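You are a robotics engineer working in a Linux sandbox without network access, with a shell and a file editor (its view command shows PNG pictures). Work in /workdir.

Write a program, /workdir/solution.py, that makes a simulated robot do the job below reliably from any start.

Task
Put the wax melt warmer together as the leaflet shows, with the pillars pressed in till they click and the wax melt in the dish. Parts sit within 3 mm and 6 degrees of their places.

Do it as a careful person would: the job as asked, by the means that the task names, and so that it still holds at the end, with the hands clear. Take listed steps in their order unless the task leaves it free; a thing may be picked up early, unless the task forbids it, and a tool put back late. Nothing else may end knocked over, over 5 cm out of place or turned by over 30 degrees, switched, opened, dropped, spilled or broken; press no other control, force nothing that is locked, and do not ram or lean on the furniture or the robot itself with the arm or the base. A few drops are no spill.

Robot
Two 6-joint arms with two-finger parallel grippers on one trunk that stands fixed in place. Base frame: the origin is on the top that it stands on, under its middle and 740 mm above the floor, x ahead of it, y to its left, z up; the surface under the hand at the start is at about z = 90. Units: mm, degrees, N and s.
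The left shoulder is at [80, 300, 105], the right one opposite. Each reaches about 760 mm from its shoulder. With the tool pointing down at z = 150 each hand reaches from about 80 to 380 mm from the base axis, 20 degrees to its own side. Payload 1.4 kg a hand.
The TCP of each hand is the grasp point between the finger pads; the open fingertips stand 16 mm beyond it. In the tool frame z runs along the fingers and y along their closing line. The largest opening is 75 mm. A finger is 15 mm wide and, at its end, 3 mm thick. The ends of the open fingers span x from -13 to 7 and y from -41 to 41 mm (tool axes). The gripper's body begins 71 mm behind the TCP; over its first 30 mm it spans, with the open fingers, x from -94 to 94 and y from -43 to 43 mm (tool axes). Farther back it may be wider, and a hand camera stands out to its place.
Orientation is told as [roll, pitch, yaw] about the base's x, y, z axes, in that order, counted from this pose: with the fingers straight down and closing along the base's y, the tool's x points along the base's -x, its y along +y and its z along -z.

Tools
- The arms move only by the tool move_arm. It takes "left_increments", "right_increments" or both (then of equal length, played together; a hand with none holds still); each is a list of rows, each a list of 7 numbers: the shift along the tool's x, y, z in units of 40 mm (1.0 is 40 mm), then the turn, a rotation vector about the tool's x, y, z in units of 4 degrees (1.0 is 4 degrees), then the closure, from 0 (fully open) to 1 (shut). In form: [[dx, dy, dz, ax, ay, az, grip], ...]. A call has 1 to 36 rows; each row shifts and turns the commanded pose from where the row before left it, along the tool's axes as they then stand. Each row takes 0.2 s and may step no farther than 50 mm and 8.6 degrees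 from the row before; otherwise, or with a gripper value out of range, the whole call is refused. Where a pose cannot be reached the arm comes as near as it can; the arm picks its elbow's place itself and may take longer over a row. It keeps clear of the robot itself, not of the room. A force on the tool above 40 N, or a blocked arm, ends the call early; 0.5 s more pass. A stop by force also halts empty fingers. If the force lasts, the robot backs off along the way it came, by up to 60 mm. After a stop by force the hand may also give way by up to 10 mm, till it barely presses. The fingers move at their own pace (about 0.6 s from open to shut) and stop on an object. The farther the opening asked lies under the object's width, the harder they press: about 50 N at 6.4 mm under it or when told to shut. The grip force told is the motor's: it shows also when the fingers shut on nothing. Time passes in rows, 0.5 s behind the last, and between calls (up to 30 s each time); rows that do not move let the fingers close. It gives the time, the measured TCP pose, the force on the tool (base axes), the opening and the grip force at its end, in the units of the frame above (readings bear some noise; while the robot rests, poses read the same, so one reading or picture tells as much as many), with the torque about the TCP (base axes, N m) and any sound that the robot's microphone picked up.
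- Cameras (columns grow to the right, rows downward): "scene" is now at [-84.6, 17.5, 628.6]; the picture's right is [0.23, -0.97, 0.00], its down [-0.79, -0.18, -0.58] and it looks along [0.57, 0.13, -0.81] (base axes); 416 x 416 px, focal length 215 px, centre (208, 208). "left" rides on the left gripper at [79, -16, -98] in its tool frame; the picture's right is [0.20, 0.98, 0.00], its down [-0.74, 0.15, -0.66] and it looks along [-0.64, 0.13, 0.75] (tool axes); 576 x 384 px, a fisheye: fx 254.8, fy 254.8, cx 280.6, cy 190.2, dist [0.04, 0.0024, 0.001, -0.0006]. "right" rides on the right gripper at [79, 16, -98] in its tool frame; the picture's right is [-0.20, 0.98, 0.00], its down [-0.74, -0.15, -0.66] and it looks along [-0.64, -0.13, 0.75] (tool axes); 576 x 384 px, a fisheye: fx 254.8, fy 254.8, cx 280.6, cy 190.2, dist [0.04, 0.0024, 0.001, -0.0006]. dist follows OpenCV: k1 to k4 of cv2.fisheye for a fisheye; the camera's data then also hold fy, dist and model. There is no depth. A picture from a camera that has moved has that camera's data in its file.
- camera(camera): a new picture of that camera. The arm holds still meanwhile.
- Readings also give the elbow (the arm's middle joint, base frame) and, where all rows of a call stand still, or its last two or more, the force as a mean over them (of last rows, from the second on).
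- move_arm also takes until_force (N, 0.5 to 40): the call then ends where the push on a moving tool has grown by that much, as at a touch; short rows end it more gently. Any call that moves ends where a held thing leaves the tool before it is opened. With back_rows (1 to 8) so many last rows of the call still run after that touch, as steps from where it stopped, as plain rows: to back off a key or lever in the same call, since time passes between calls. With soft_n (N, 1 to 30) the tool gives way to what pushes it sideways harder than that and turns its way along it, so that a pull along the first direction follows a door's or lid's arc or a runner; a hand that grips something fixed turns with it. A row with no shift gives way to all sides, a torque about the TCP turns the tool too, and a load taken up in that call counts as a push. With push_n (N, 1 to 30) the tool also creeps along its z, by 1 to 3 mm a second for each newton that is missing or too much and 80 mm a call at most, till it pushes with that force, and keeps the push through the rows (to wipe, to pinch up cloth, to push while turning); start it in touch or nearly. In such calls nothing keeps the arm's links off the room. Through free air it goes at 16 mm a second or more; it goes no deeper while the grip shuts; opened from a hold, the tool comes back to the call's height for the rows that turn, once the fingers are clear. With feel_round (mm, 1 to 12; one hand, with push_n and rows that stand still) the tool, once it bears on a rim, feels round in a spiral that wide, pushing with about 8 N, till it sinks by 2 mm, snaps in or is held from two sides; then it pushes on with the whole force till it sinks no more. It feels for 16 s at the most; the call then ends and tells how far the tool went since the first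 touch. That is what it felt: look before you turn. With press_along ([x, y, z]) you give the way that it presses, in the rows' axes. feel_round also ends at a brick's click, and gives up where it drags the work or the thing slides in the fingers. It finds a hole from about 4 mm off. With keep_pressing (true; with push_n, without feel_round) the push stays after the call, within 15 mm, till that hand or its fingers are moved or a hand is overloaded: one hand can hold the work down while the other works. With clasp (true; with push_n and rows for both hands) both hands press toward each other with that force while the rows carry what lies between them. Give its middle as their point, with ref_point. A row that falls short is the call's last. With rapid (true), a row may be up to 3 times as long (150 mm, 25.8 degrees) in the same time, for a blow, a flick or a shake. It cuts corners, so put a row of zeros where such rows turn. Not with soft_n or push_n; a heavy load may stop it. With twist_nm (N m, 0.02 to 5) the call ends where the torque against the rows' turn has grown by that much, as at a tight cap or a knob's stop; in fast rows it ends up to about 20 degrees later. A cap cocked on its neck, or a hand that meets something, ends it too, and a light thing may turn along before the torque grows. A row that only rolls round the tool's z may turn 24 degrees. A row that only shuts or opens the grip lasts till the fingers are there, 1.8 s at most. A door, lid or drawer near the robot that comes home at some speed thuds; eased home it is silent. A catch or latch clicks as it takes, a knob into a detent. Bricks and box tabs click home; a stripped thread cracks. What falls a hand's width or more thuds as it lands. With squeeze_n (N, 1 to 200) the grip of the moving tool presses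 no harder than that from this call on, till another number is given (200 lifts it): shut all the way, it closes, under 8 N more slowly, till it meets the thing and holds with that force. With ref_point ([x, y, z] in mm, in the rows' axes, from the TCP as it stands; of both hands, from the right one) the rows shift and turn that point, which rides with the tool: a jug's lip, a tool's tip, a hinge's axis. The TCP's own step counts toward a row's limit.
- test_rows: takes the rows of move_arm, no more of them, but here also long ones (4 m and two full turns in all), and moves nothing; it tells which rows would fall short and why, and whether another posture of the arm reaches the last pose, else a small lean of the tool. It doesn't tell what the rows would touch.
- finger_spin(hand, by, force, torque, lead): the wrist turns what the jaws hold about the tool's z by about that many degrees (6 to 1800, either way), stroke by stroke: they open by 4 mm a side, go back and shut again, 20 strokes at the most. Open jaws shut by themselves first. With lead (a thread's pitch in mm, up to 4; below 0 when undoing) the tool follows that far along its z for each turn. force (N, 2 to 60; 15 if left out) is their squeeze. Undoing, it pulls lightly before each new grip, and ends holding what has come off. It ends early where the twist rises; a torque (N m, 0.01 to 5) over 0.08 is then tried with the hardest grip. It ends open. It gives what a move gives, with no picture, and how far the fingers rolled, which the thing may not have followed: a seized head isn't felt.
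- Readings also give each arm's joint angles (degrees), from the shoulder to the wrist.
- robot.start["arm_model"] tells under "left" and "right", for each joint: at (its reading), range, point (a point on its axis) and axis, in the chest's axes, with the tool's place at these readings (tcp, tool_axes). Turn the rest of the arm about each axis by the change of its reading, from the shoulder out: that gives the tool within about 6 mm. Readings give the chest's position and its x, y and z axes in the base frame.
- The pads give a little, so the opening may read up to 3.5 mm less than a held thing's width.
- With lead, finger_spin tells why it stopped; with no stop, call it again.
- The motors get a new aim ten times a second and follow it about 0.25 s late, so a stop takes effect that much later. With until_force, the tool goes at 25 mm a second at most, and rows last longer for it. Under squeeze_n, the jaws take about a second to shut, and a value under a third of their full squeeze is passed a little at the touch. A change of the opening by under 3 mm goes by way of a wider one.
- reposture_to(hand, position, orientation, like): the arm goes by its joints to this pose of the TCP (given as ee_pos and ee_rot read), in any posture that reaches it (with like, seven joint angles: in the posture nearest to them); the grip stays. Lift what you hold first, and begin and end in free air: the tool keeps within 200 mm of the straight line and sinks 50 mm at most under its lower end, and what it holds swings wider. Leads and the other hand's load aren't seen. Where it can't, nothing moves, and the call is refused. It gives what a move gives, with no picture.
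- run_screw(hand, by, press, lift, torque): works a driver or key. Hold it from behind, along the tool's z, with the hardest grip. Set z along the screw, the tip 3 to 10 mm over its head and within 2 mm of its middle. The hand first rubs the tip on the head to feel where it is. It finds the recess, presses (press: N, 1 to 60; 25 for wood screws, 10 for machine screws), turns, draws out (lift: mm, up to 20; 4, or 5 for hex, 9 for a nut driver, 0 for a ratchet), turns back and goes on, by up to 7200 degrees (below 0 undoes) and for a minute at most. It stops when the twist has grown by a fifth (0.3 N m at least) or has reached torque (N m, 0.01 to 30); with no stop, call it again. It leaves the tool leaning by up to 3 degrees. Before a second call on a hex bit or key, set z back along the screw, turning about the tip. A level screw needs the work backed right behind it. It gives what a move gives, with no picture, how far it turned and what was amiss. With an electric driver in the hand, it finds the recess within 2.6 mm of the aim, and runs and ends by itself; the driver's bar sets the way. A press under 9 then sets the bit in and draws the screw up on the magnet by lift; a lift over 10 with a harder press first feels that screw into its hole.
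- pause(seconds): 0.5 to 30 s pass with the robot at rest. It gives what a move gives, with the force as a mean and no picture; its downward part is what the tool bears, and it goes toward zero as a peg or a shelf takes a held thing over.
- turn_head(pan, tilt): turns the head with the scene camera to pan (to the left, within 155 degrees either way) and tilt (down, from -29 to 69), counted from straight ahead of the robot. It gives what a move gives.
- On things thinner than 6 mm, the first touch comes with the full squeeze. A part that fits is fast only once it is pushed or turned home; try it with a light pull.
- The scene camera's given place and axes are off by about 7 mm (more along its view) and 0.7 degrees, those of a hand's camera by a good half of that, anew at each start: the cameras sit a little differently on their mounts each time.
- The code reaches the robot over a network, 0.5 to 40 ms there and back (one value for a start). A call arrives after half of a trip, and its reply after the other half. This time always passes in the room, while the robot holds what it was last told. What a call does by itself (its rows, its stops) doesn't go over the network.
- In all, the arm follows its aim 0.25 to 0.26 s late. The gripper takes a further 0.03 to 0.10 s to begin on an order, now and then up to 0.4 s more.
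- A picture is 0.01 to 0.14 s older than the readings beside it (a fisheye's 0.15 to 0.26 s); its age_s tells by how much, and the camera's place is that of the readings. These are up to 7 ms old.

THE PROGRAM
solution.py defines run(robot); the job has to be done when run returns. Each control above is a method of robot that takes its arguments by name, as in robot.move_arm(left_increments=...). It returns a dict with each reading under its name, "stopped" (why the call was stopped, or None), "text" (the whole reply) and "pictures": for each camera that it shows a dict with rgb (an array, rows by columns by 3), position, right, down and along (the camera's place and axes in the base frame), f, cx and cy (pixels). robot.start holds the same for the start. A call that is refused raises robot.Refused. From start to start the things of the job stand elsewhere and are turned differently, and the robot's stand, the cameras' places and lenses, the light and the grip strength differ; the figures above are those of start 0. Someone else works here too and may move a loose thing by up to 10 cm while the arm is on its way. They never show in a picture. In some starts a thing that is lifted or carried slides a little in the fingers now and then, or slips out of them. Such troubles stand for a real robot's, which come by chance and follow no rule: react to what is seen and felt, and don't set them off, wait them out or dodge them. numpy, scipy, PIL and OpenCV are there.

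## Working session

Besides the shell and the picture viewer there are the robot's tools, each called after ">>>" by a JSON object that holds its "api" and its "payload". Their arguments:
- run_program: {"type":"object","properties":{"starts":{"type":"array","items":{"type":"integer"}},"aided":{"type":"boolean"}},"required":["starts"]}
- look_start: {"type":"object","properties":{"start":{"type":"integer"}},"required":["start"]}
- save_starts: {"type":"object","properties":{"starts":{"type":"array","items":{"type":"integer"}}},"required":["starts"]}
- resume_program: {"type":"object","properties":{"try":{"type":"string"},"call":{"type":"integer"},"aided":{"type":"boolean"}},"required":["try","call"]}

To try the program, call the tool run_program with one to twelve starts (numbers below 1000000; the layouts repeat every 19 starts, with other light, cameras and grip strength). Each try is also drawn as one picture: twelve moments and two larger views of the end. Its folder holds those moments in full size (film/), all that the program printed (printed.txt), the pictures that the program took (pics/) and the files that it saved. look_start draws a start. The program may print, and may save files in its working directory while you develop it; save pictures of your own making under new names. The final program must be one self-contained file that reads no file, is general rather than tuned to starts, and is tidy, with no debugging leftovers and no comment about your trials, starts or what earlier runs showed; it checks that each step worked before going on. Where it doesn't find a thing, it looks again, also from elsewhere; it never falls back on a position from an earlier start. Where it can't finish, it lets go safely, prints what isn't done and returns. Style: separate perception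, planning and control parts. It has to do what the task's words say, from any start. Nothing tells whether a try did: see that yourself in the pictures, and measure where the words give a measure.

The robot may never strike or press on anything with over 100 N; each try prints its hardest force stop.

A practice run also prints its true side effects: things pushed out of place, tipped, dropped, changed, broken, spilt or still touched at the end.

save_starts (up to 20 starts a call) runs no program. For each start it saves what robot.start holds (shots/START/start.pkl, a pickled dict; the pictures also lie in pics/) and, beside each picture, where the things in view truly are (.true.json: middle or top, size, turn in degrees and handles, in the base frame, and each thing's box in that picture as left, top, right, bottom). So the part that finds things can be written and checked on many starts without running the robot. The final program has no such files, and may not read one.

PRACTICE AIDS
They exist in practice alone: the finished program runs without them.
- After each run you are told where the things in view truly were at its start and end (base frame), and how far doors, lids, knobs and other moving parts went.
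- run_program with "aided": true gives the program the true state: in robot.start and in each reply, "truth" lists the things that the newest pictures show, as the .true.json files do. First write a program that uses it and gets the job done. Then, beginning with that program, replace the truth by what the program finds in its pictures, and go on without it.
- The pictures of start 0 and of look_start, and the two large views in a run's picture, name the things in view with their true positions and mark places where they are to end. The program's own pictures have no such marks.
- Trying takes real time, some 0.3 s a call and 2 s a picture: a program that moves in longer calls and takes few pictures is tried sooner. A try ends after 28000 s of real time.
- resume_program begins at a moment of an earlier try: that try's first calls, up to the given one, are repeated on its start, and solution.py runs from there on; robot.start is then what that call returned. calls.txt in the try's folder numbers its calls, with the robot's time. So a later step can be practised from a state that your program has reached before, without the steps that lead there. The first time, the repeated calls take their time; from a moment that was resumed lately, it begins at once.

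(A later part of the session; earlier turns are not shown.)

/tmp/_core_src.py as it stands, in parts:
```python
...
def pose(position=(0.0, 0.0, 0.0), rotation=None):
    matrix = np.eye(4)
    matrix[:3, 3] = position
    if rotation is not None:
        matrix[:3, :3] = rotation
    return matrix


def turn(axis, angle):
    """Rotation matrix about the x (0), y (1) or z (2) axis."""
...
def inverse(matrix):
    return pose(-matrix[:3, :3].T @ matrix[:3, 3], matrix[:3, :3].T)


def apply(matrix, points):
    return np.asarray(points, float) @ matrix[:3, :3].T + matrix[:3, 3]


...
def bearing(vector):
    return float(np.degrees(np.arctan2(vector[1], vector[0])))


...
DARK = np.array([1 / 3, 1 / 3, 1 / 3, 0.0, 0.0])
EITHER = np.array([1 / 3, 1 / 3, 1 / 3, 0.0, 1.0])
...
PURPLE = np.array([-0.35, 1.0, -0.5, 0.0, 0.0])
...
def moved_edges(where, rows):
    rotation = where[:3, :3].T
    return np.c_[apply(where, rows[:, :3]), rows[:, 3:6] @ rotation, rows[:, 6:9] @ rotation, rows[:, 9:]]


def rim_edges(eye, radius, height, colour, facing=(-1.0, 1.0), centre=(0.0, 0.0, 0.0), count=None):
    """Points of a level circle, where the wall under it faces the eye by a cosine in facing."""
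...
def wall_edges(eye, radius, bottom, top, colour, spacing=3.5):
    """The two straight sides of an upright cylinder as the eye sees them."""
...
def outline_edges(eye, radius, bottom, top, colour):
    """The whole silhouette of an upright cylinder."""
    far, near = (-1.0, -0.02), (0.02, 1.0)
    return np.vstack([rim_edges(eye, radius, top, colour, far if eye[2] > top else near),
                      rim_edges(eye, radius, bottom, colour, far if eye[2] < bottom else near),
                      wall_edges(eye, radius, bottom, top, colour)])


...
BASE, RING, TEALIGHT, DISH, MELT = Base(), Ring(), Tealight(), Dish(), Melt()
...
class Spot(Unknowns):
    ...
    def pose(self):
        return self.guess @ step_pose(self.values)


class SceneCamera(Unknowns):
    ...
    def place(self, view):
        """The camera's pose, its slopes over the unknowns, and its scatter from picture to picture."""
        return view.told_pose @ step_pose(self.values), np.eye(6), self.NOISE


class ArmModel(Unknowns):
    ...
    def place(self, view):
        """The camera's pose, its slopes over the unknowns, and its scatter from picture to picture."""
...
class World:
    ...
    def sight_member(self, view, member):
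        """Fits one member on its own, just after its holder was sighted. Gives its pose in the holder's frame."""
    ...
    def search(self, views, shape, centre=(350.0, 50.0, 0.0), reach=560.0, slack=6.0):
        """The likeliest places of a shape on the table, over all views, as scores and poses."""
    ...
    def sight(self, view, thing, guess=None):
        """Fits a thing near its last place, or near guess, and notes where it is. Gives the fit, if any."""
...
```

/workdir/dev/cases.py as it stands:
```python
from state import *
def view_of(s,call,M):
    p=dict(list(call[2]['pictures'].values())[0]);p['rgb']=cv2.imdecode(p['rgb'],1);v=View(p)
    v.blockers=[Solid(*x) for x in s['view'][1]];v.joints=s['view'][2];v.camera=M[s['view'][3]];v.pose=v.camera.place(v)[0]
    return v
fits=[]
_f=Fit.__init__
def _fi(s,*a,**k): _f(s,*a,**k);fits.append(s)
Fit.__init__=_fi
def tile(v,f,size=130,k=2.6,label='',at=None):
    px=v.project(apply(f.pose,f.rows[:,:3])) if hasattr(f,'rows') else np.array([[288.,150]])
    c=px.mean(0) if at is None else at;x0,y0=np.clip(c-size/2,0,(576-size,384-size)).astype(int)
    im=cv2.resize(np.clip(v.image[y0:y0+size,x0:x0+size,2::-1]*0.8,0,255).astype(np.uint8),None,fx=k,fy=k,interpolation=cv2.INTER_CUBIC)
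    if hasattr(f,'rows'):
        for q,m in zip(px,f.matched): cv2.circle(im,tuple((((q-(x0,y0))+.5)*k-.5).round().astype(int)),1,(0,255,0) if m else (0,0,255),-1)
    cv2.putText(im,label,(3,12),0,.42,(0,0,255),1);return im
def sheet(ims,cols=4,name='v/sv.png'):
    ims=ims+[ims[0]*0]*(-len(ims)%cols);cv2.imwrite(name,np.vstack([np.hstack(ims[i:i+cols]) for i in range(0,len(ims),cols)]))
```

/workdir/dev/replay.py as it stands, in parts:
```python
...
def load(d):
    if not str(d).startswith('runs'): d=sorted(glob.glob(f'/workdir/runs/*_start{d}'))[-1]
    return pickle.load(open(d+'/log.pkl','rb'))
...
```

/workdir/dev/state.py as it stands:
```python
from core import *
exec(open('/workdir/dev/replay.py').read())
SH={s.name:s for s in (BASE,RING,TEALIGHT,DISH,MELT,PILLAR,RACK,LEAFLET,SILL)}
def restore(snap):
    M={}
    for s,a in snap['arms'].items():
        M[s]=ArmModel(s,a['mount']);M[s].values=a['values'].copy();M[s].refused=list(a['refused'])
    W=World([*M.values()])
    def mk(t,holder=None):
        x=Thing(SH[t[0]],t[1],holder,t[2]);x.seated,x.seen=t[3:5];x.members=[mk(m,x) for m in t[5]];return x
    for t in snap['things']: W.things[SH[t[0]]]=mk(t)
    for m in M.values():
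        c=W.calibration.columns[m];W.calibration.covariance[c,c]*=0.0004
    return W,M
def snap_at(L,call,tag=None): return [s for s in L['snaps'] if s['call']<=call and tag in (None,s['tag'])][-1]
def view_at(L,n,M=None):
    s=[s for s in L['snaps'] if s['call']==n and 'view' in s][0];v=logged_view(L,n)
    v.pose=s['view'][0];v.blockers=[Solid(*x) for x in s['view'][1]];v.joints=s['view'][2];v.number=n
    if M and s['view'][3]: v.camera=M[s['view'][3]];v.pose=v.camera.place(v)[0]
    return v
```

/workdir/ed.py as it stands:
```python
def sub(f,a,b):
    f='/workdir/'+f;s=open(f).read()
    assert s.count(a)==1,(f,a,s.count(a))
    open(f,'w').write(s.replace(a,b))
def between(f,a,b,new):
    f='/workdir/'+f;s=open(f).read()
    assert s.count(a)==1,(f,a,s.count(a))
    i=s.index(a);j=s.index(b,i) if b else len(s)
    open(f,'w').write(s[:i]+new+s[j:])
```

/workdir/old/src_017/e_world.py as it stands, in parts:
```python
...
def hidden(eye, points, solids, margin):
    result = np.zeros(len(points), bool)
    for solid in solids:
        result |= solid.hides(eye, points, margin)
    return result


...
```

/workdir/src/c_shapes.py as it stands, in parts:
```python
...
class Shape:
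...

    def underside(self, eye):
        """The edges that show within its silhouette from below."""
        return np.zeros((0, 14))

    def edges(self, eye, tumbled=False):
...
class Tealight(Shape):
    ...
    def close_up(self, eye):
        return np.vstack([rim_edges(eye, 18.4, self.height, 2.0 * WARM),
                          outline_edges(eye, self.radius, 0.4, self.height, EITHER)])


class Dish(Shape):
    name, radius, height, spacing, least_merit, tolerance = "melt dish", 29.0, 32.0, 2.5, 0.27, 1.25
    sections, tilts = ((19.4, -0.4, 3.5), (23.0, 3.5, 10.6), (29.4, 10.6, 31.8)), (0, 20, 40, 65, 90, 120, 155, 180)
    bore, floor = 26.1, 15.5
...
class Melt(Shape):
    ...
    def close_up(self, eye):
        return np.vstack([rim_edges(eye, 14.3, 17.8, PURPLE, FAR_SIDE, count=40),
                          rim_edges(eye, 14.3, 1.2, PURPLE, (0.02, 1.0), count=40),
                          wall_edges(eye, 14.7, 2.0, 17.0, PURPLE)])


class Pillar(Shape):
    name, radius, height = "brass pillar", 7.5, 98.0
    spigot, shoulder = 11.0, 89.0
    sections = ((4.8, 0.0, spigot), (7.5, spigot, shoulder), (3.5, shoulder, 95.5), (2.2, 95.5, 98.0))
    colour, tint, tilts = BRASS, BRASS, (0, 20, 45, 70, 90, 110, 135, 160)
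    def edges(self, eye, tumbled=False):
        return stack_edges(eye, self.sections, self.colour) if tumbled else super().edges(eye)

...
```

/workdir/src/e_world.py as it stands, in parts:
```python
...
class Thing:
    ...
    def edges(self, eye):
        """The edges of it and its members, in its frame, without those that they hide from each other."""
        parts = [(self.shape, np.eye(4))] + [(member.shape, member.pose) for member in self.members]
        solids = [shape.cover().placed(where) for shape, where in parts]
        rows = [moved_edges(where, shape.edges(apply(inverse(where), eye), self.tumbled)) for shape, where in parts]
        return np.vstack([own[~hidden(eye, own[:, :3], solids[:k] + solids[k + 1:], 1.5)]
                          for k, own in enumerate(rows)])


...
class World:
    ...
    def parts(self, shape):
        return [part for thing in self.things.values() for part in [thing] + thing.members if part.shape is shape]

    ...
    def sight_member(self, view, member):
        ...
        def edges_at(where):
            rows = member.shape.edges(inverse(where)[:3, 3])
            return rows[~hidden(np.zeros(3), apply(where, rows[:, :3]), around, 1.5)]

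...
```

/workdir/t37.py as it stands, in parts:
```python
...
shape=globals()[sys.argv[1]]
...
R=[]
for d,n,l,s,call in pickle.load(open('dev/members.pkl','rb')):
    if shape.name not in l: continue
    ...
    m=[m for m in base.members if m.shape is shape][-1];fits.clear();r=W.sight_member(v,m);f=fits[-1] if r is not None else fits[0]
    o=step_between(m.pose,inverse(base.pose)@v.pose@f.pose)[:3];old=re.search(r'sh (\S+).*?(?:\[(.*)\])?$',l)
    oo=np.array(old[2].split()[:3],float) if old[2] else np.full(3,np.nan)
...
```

View /workdir/v/sv.png

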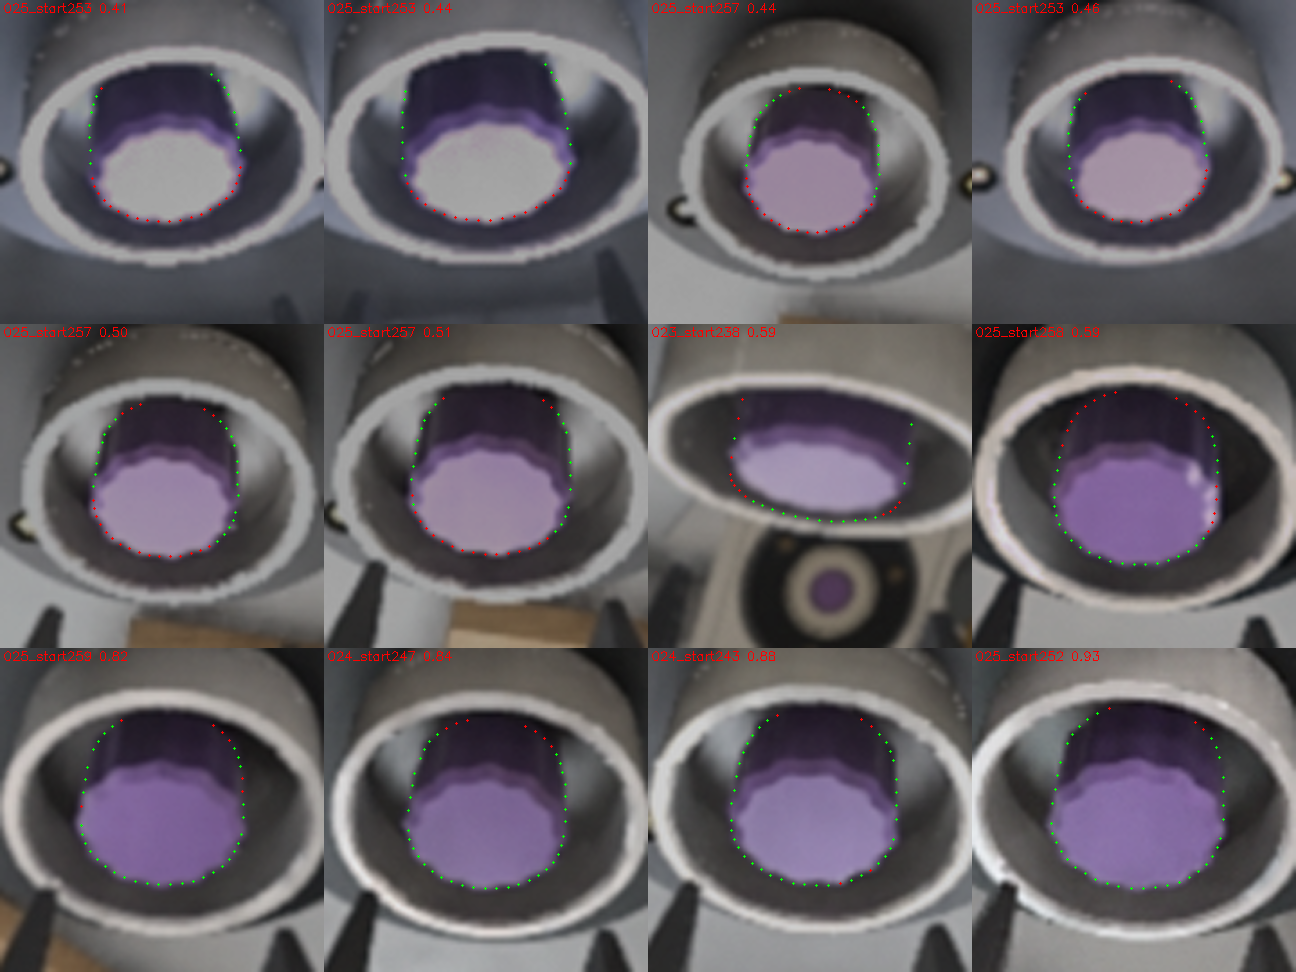

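```bash
cd /workdir; export OMP_NUM_THREADS=1; cat > /tmp/e4.py <<'EOF'
exec(open('/workdir/ed.py').read())
sub('src/c_shapes.py','''    def underside(self, eye):
        """The edges that show within its silhouette from below."""''','''    def in_seat(self, eye):
        """The edges that are fitted when it sits on the dark base or in the dish's shade."""
        return self.edges(eye)

    def underside(self, eye):
        """The edges that show within its silhouette from below."""''')
sub('src/c_shapes.py','''                          outline_edges(eye, self.radius, 0.4, self.height, EITHER)])

''','''                          outline_edges(eye, self.radius, 0.4, self.height, EITHER)])

    def in_seat(self, eye):
        return rim_edges(eye, 18.55, self.height, -DARK)

''')
sub('src/c_shapes.py','''                          wall_edges(eye, 14.7, 2.0, 17.0, PURPLE)])

''','''                          wall_edges(eye, 14.7, 2.0, 17.0, PURPLE)])

    def in_seat(self, eye):
        return np.vstack([rim_edges(eye, 14.2, 17.9, PURPLE - 0.6 * DARK, (-1.0, 0.1), count=48),
                          wall_edges(eye, 14.7, 2.0, 17.0, PURPLE, 2.5)])

''')
sub('src/e_world.py','''            rows = member.shape.edges(inverse(where)[:3, 3])
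            return rows[~hidden(np.zeros(3), apply(where, rows[:, :3]), around, 1.5)]''','''            rows = member.shape.in_seat(inverse(where)[:3, 3])
            return rows[~hidden(np.zeros(3), apply(where, rows[:, :3]), around, 1.5)]''')
sub('src/e_world.py','''        rows = [moved_edges(where, shape.edges(apply(inverse(where), eye), self.tumbled)) for shape, where in parts]
''','''        rows = [self.shape.edges(eye, self.tumbled)]
        rows += [moved_edges(where, shape.in_seat(apply(inverse(where), eye))) for shape, where in parts[1:]]
''')
EOF
python3 /tmp/e4.py; sed -i "s/re.search(r'sh (/re.search(r' sh (/" t37.py; python3 t37.py TEALIGHT; python3 t37.py RING | head -5; python3 t37.py DISH | head -5; rm v/sv.png; python3 t37.py MELT
```

```text
n 44 bad 0 share pct [0.89 0.98 1.  ] old [0.4  0.64 0.97]
vs old rms [0.33 0.24 0.26] mean offset (toward eye, side, up) [ 0.51 -0.05  0.3 ] [0.27 0.31 0.07]
025_start254 56 True 0.89 [ 0.05 -0.32  0.24] old 0.98 [-0.13 -0.35  0.04]
023_start230 63 True 0.95 [ 0.16 -0.29  0.25] old 0.67 [ 0.01 -0.39  0.07]
022_start227 55 True 0.97 [0.09 0.22 0.28] old 1.0 [-0.04  0.06  0.12]
023_start232 55 True 0.97 [0.13 0.21 0.25] old 0.8 [0.08 0.16 0.15]
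024_start248 55 True 0.97 [ 0.13 -0.22  0.21] old 0.97 [-0.31  0.27 -0.2 ]
022_start222 61 True 1.00 [ 0.89 -0.04  0.28] old 0.92 [0.65 0.05 0.34]
022_start223 59 True 1.00 [0.76 0.45 0.52] old 0.98 [0.25 0.08 0.23]
022_start224 92 True 1.00 [ 0.21 -0.57  0.3 ] old 0.84 [-0.06 -0.46 -0.02]
n 40 bad 0 share pct [0.75 0.81 0.89] old [0.75 0.8  0.89]
vs old rms [0.01 0.02 0.02] mean offset (toward eye, side, up) [ 0.06 -0.01  0.  ] [0.07 0.03 0.07]
022_start223 263 True 0.75 [ 0.02 -0.04 -0.02] old 0.77 [ 0.04  0.02 -0.  ]
024_start242 268 True 0.75 [ 0.06 -0.02 -0.01] old 0.75 [ 0.06 -0.01 -0.02]
025_start261 202 True 0.76 [ 0.04 -0.01  0.02] old 0.76 [0.05 0.   0.01]
n 33 bad 0 share pct [0.82 0.87 0.94] old [0.82 0.87 0.95]
vs old rms [0.03 0.03 0.04] mean offset (toward eye, side, up) [-0.1  -0.04  0.47] [0.26 0.29 0.27]
024_start105 202 True 0.82 [-0.24 -0.62  0.57] old 0.82 [-0.23 -0.64  0.56]
024_start247 276 True 0.86 [0.03 0.01 0.25] old 0.86 [ 0.03 -0.01  0.2 ]
024_start101 325 True 0.87 [-0.31  0.22  0.25] old 0.9 [-0.32  0.22  0.24]
n 37 bad 0 share pct [0.85 0.93 1.  ] old [0.36 0.48 0.83]
vs old rms [0.64 0.43 0.31] mean offset (toward eye, side, up) [ 0.4  -0.01  0.15] [0.53 0.47 0.11]
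025_start258 245 True 0.85 [-0.18 -0.07  0.25] old 0.61 [-0.93  0.16  0.19]
023_start239 385 True 0.88 [-0.42 -0.17  0.19] old 0.74 [-0.18  0.17 -0.02]
023_start238 643 True 0.92 [-0.81  0.52  0.04] old 0.55 [-2.3   2.33  1.42]
023_start237 409 True 0.93 [0.61 0.13 0.33] old 0.8 [0.43 0.19 0.12]
025_start249 236 True 0.93 [-0.34  0.03 -0.15] old 0.64 [-0.31 -0.24  0.17]
024_start240 254 True 0.95 [ 0.27 -0.82  0.17] old 0.67 [-0.05 -0.55 -0.02]
025_start256 396 True 0.95 [1.14 0.95 0.09] old 0.95 [ 0.67  0.64 -0.14]
025_start259 249 True 0.95 [ 0.6  -0.41  0.12] old 0.82 [ 0.13 -0.16 -0.04]
```

View /workdir/v/sv.png

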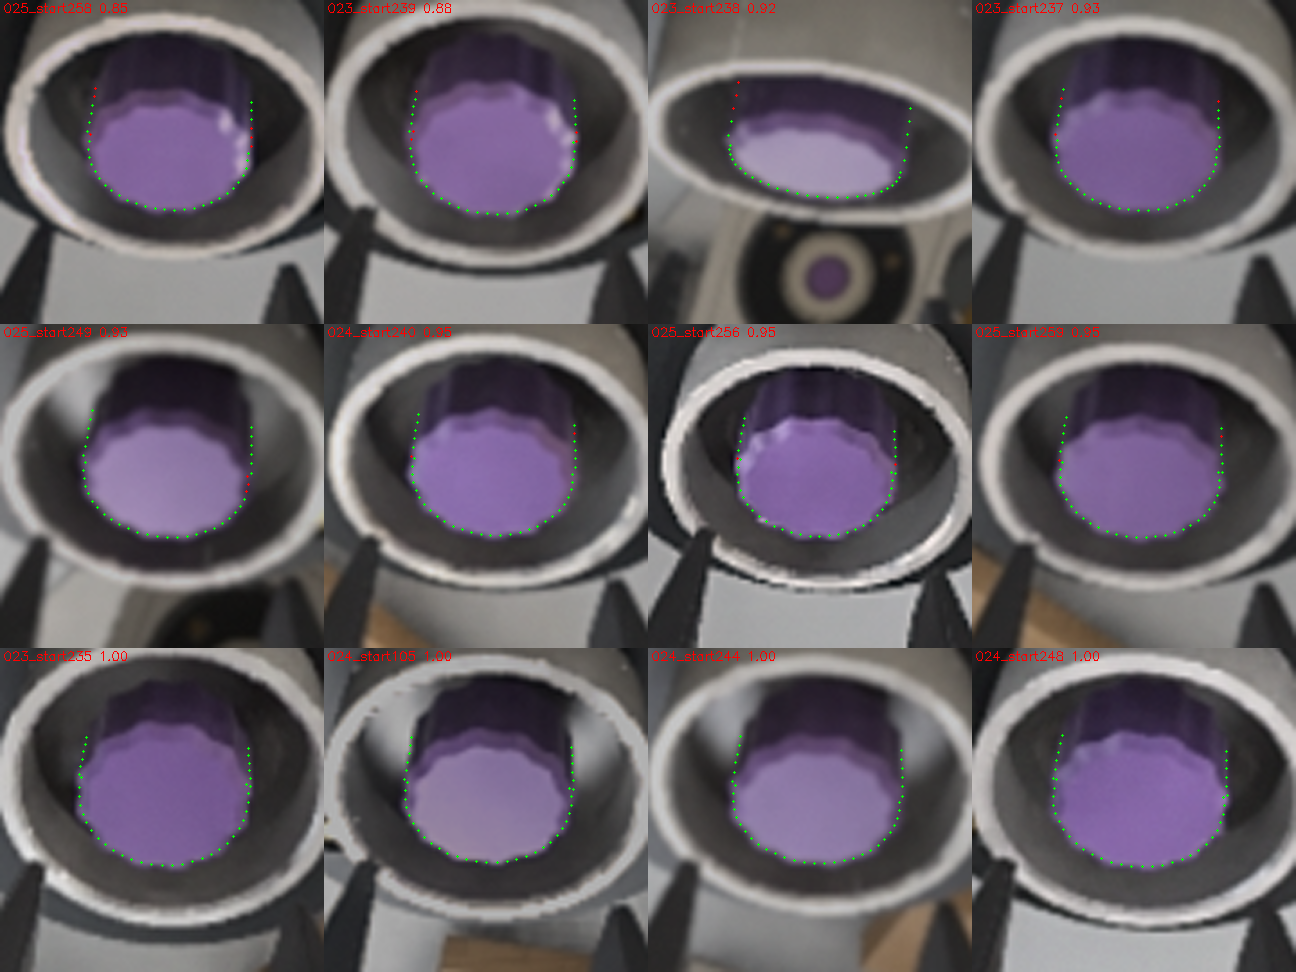

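```bash
cd /workdir; export OMP_NUM_THREADS=1; cat > t38.py <<'EOF'
import sys,re;sys.path.insert(0,'dev')
from cases import *
shape=globals()[sys.argv[1]]
TR={'024_start19':(2,-2),'024_start101':(1,0),'024_start105':(1,1),'024_start240':(0,1),'024_start241':(0,0),'024_start242':(0,2),'024_start243':(1,1),'024_start244':(1,0),'024_start245':(0,1),'024_start246':(1,0),'024_start247':(0,0),'024_start248':(0,-1),
'025_start249':(0,0),'025_start250':(0,0),'025_start252':(1,0),'025_start253':(1,-1),'025_start254':(1,1),'025_start255':(0,1),'025_start256':(1,-1),'025_start257':(1,0),'025_start258':(0,-2),'025_start259':(1,0),'025_start261':(1,2)}
E=[];O=[]
for d,n,l,s,call in pickle.load(open('dev/members.pkl','rb')):
    if shape.name not in l: continue
    T={t['name']:t for t in call[2].get('truth') or []}
    if shape.name in T and BASE.name in T: t=np.subtract(T[shape.name]['centre'],T[BASE.name]['centre'])[:2]
    elif shape is MELT and d in TR: t=np.array(TR[d],float)
    else: continue
    W,M=restore(s);v=view_of(s,call,M);base=W.things[BASE];W.sight(v,base)
    m=[m for m in base.members if m.shape is shape][-1];r=W.sight_member(v,m)
    R=turn(2,-bearing(v.pose[:3,3]-m.place[:3,3]))[:2,:2];o=R@base.pose[:2,:2]@r[:2,3];t=R@t
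    old=re.search(r'\[(.*)\]',l);oo=R@m.place[:2,:2]@np.array(old[1].split()[:2],float) if old else np.full(2,np.nan)
    E.append(o-t);O.append(oo-t)
    if '-v' in sys.argv: print(d,'true',t,'new',o,'old',oo,T.get(shape.name,{}).get('centre'))
print('new',np.mean(E,0),np.std(E,0),'old',np.nanmean(O,0),np.nanstd(O,0),len(E))
EOF
python3 t38.py MELT -v; python3 t38.py TEALIGHT;python3 t38.py DISH
```

```text
023_start230 true [-0.97 -0.24] new [-0.39 -0.2 ] old [ 0.36 -0.63] [312.0, 166.0, 123.0]
023_start231 true [-1.   -0.03] new [ 0.38 -0.26] old [ 0.42 -0.49] [349.0, 259.0, 123.0]
023_start232 true [0. 0.] new [ 0.36 -0.12] old [ 0.   -0.22] [239.0, 226.0, 123.0]
023_start233 true [-1.8  -1.33] new [ 0.18 -0.65] old [-0.62 -0.71] [342.0, 223.0, 123.0]
023_start235 true [-0.99 -0.14] new [0.29 0.34] old [-0.26  0.51] [329.0, 232.0, 123.0]
023_start236 true [-0.53 -0.85] new [ 0.7  -0.25] old [ 0.32 -0.19] [378.0, 427.0, 123.0]
023_start237 true [-1.36 -0.4 ] new [0.62 0.06] old [0.45 0.14] [352.0, 406.0, 123.0]
023_start238 true [-1.71 -1.04] new [-0.93 -0.23] old [-3.27 -0.09] [243.0, 165.0, 123.0]
023_start238 true [ 0.51 -0.86] new [1.24 0.03] old [ 0.25 -0.01] [241.0, 166.0, 123.0]
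023_start239 true [-1.35 -0.41] new [-0.1  -0.44] old [-0.24 -0.05] [148.0, -38.0, 123.0]
024_start101 true [-1.  0.] new [0.48 0.53] old [-0.08  0.57] None
024_start105 true [-0.36 -1.37] new [ 0.81 -0.36] old [-0.04 -0.48] None
024_start19 true [-2.81  0.29] new [-1.01  0.17] old [-1.91  0.29] None
024_start240 true [-0.2  -0.98] new [ 0.75 -0.41] old [ 0.34 -0.43] None
024_start241 true [0. 0.] new [1.02 0.15] old [0.79 0.15] None
024_start242 true [-1.02 -1.72] new [ 0.26 -1.31] old [-0.1  -1.33] None
024_start243 true [ 0.11 -1.41] new [ 0.84 -0.21] old [-0.28 -0.25] None
024_start244 true [-0.93 -0.36] new [ 0.51 -0.04] old [-0.57 -0.06] None
024_start245 true [-0.8  -0.59] new [ 0.37 -0.15] old [-0.15 -0.2 ] None
024_start246 true [-0.99 -0.17] new [ 0.46 -0.15] old [-0.17 -0.37] None
024_start247 true [0. 0.] new [0.93 0.09] old [0.33 0.08] None
024_start248 true [0.75 0.66] new [1.5  0.21] old [0.94 0.26] None
025_start249 true [0. 0.] new [-0.34 -0.03] old [-0.27 -0.28] None
025_start250 true [0. 0.] new [ 1.02 -0.3 ] old [ 0.47 -0.35] None
025_start252 true [-0.98 -0.18] new [ 0.26 -0.42] old [-0.23 -0.43] None
025_start253 true [-1.04  0.95] new [0.41 1.01] old [nan nan] None
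025_start253 true [-1.03  0.97] new [0.53 0.94] old [nan nan] None
025_start253 true [-1.03  0.97] new [0.83 1.03] old [nan nan] None
025_start254 true [-0.87 -1.12] new [ 0.22 -0.26] old [-0.85 -0.24] None
025_start255 true [-0.48 -0.88] new [ 0.47 -0.42] old [-0.26 -0.44] None
025_start256 true [-0.42  1.35] new [1.2  0.88] old [0.71 0.6 ] None
025_start257 true [-0.87 -0.5 ] new [0.2 0.2] old [nan nan] None
025_start257 true [-0.86 -0.5 ] new [0.02 0.27] old [nan nan] None
025_start257 true [-0.86 -0.51] new [0.08 0.22] old [nan nan] None
025_start258 true [-1.81  0.84] new [-0.19 -0.04] old [-0.89  0.32] None
025_start259 true [-0.98  0.2 ] new [0.72 0.09] old [ 0.2  -0.03] None
025_start261 true [-1.86 -1.24] new [ 0.24 -0.36] old [-0.27 -0.29] None
new [1.2  0.28] [0.48 0.47] old [0.61 0.24] [0.67 0.52] 37
new [0.18 0.19] [0.49 0.46] old [-0.02  0.16] [0.53 0.43] 18
new [0.27 0.3 ] [0.66 0.43] old [0.28 0.3 ] [0.65 0.43] 10
```

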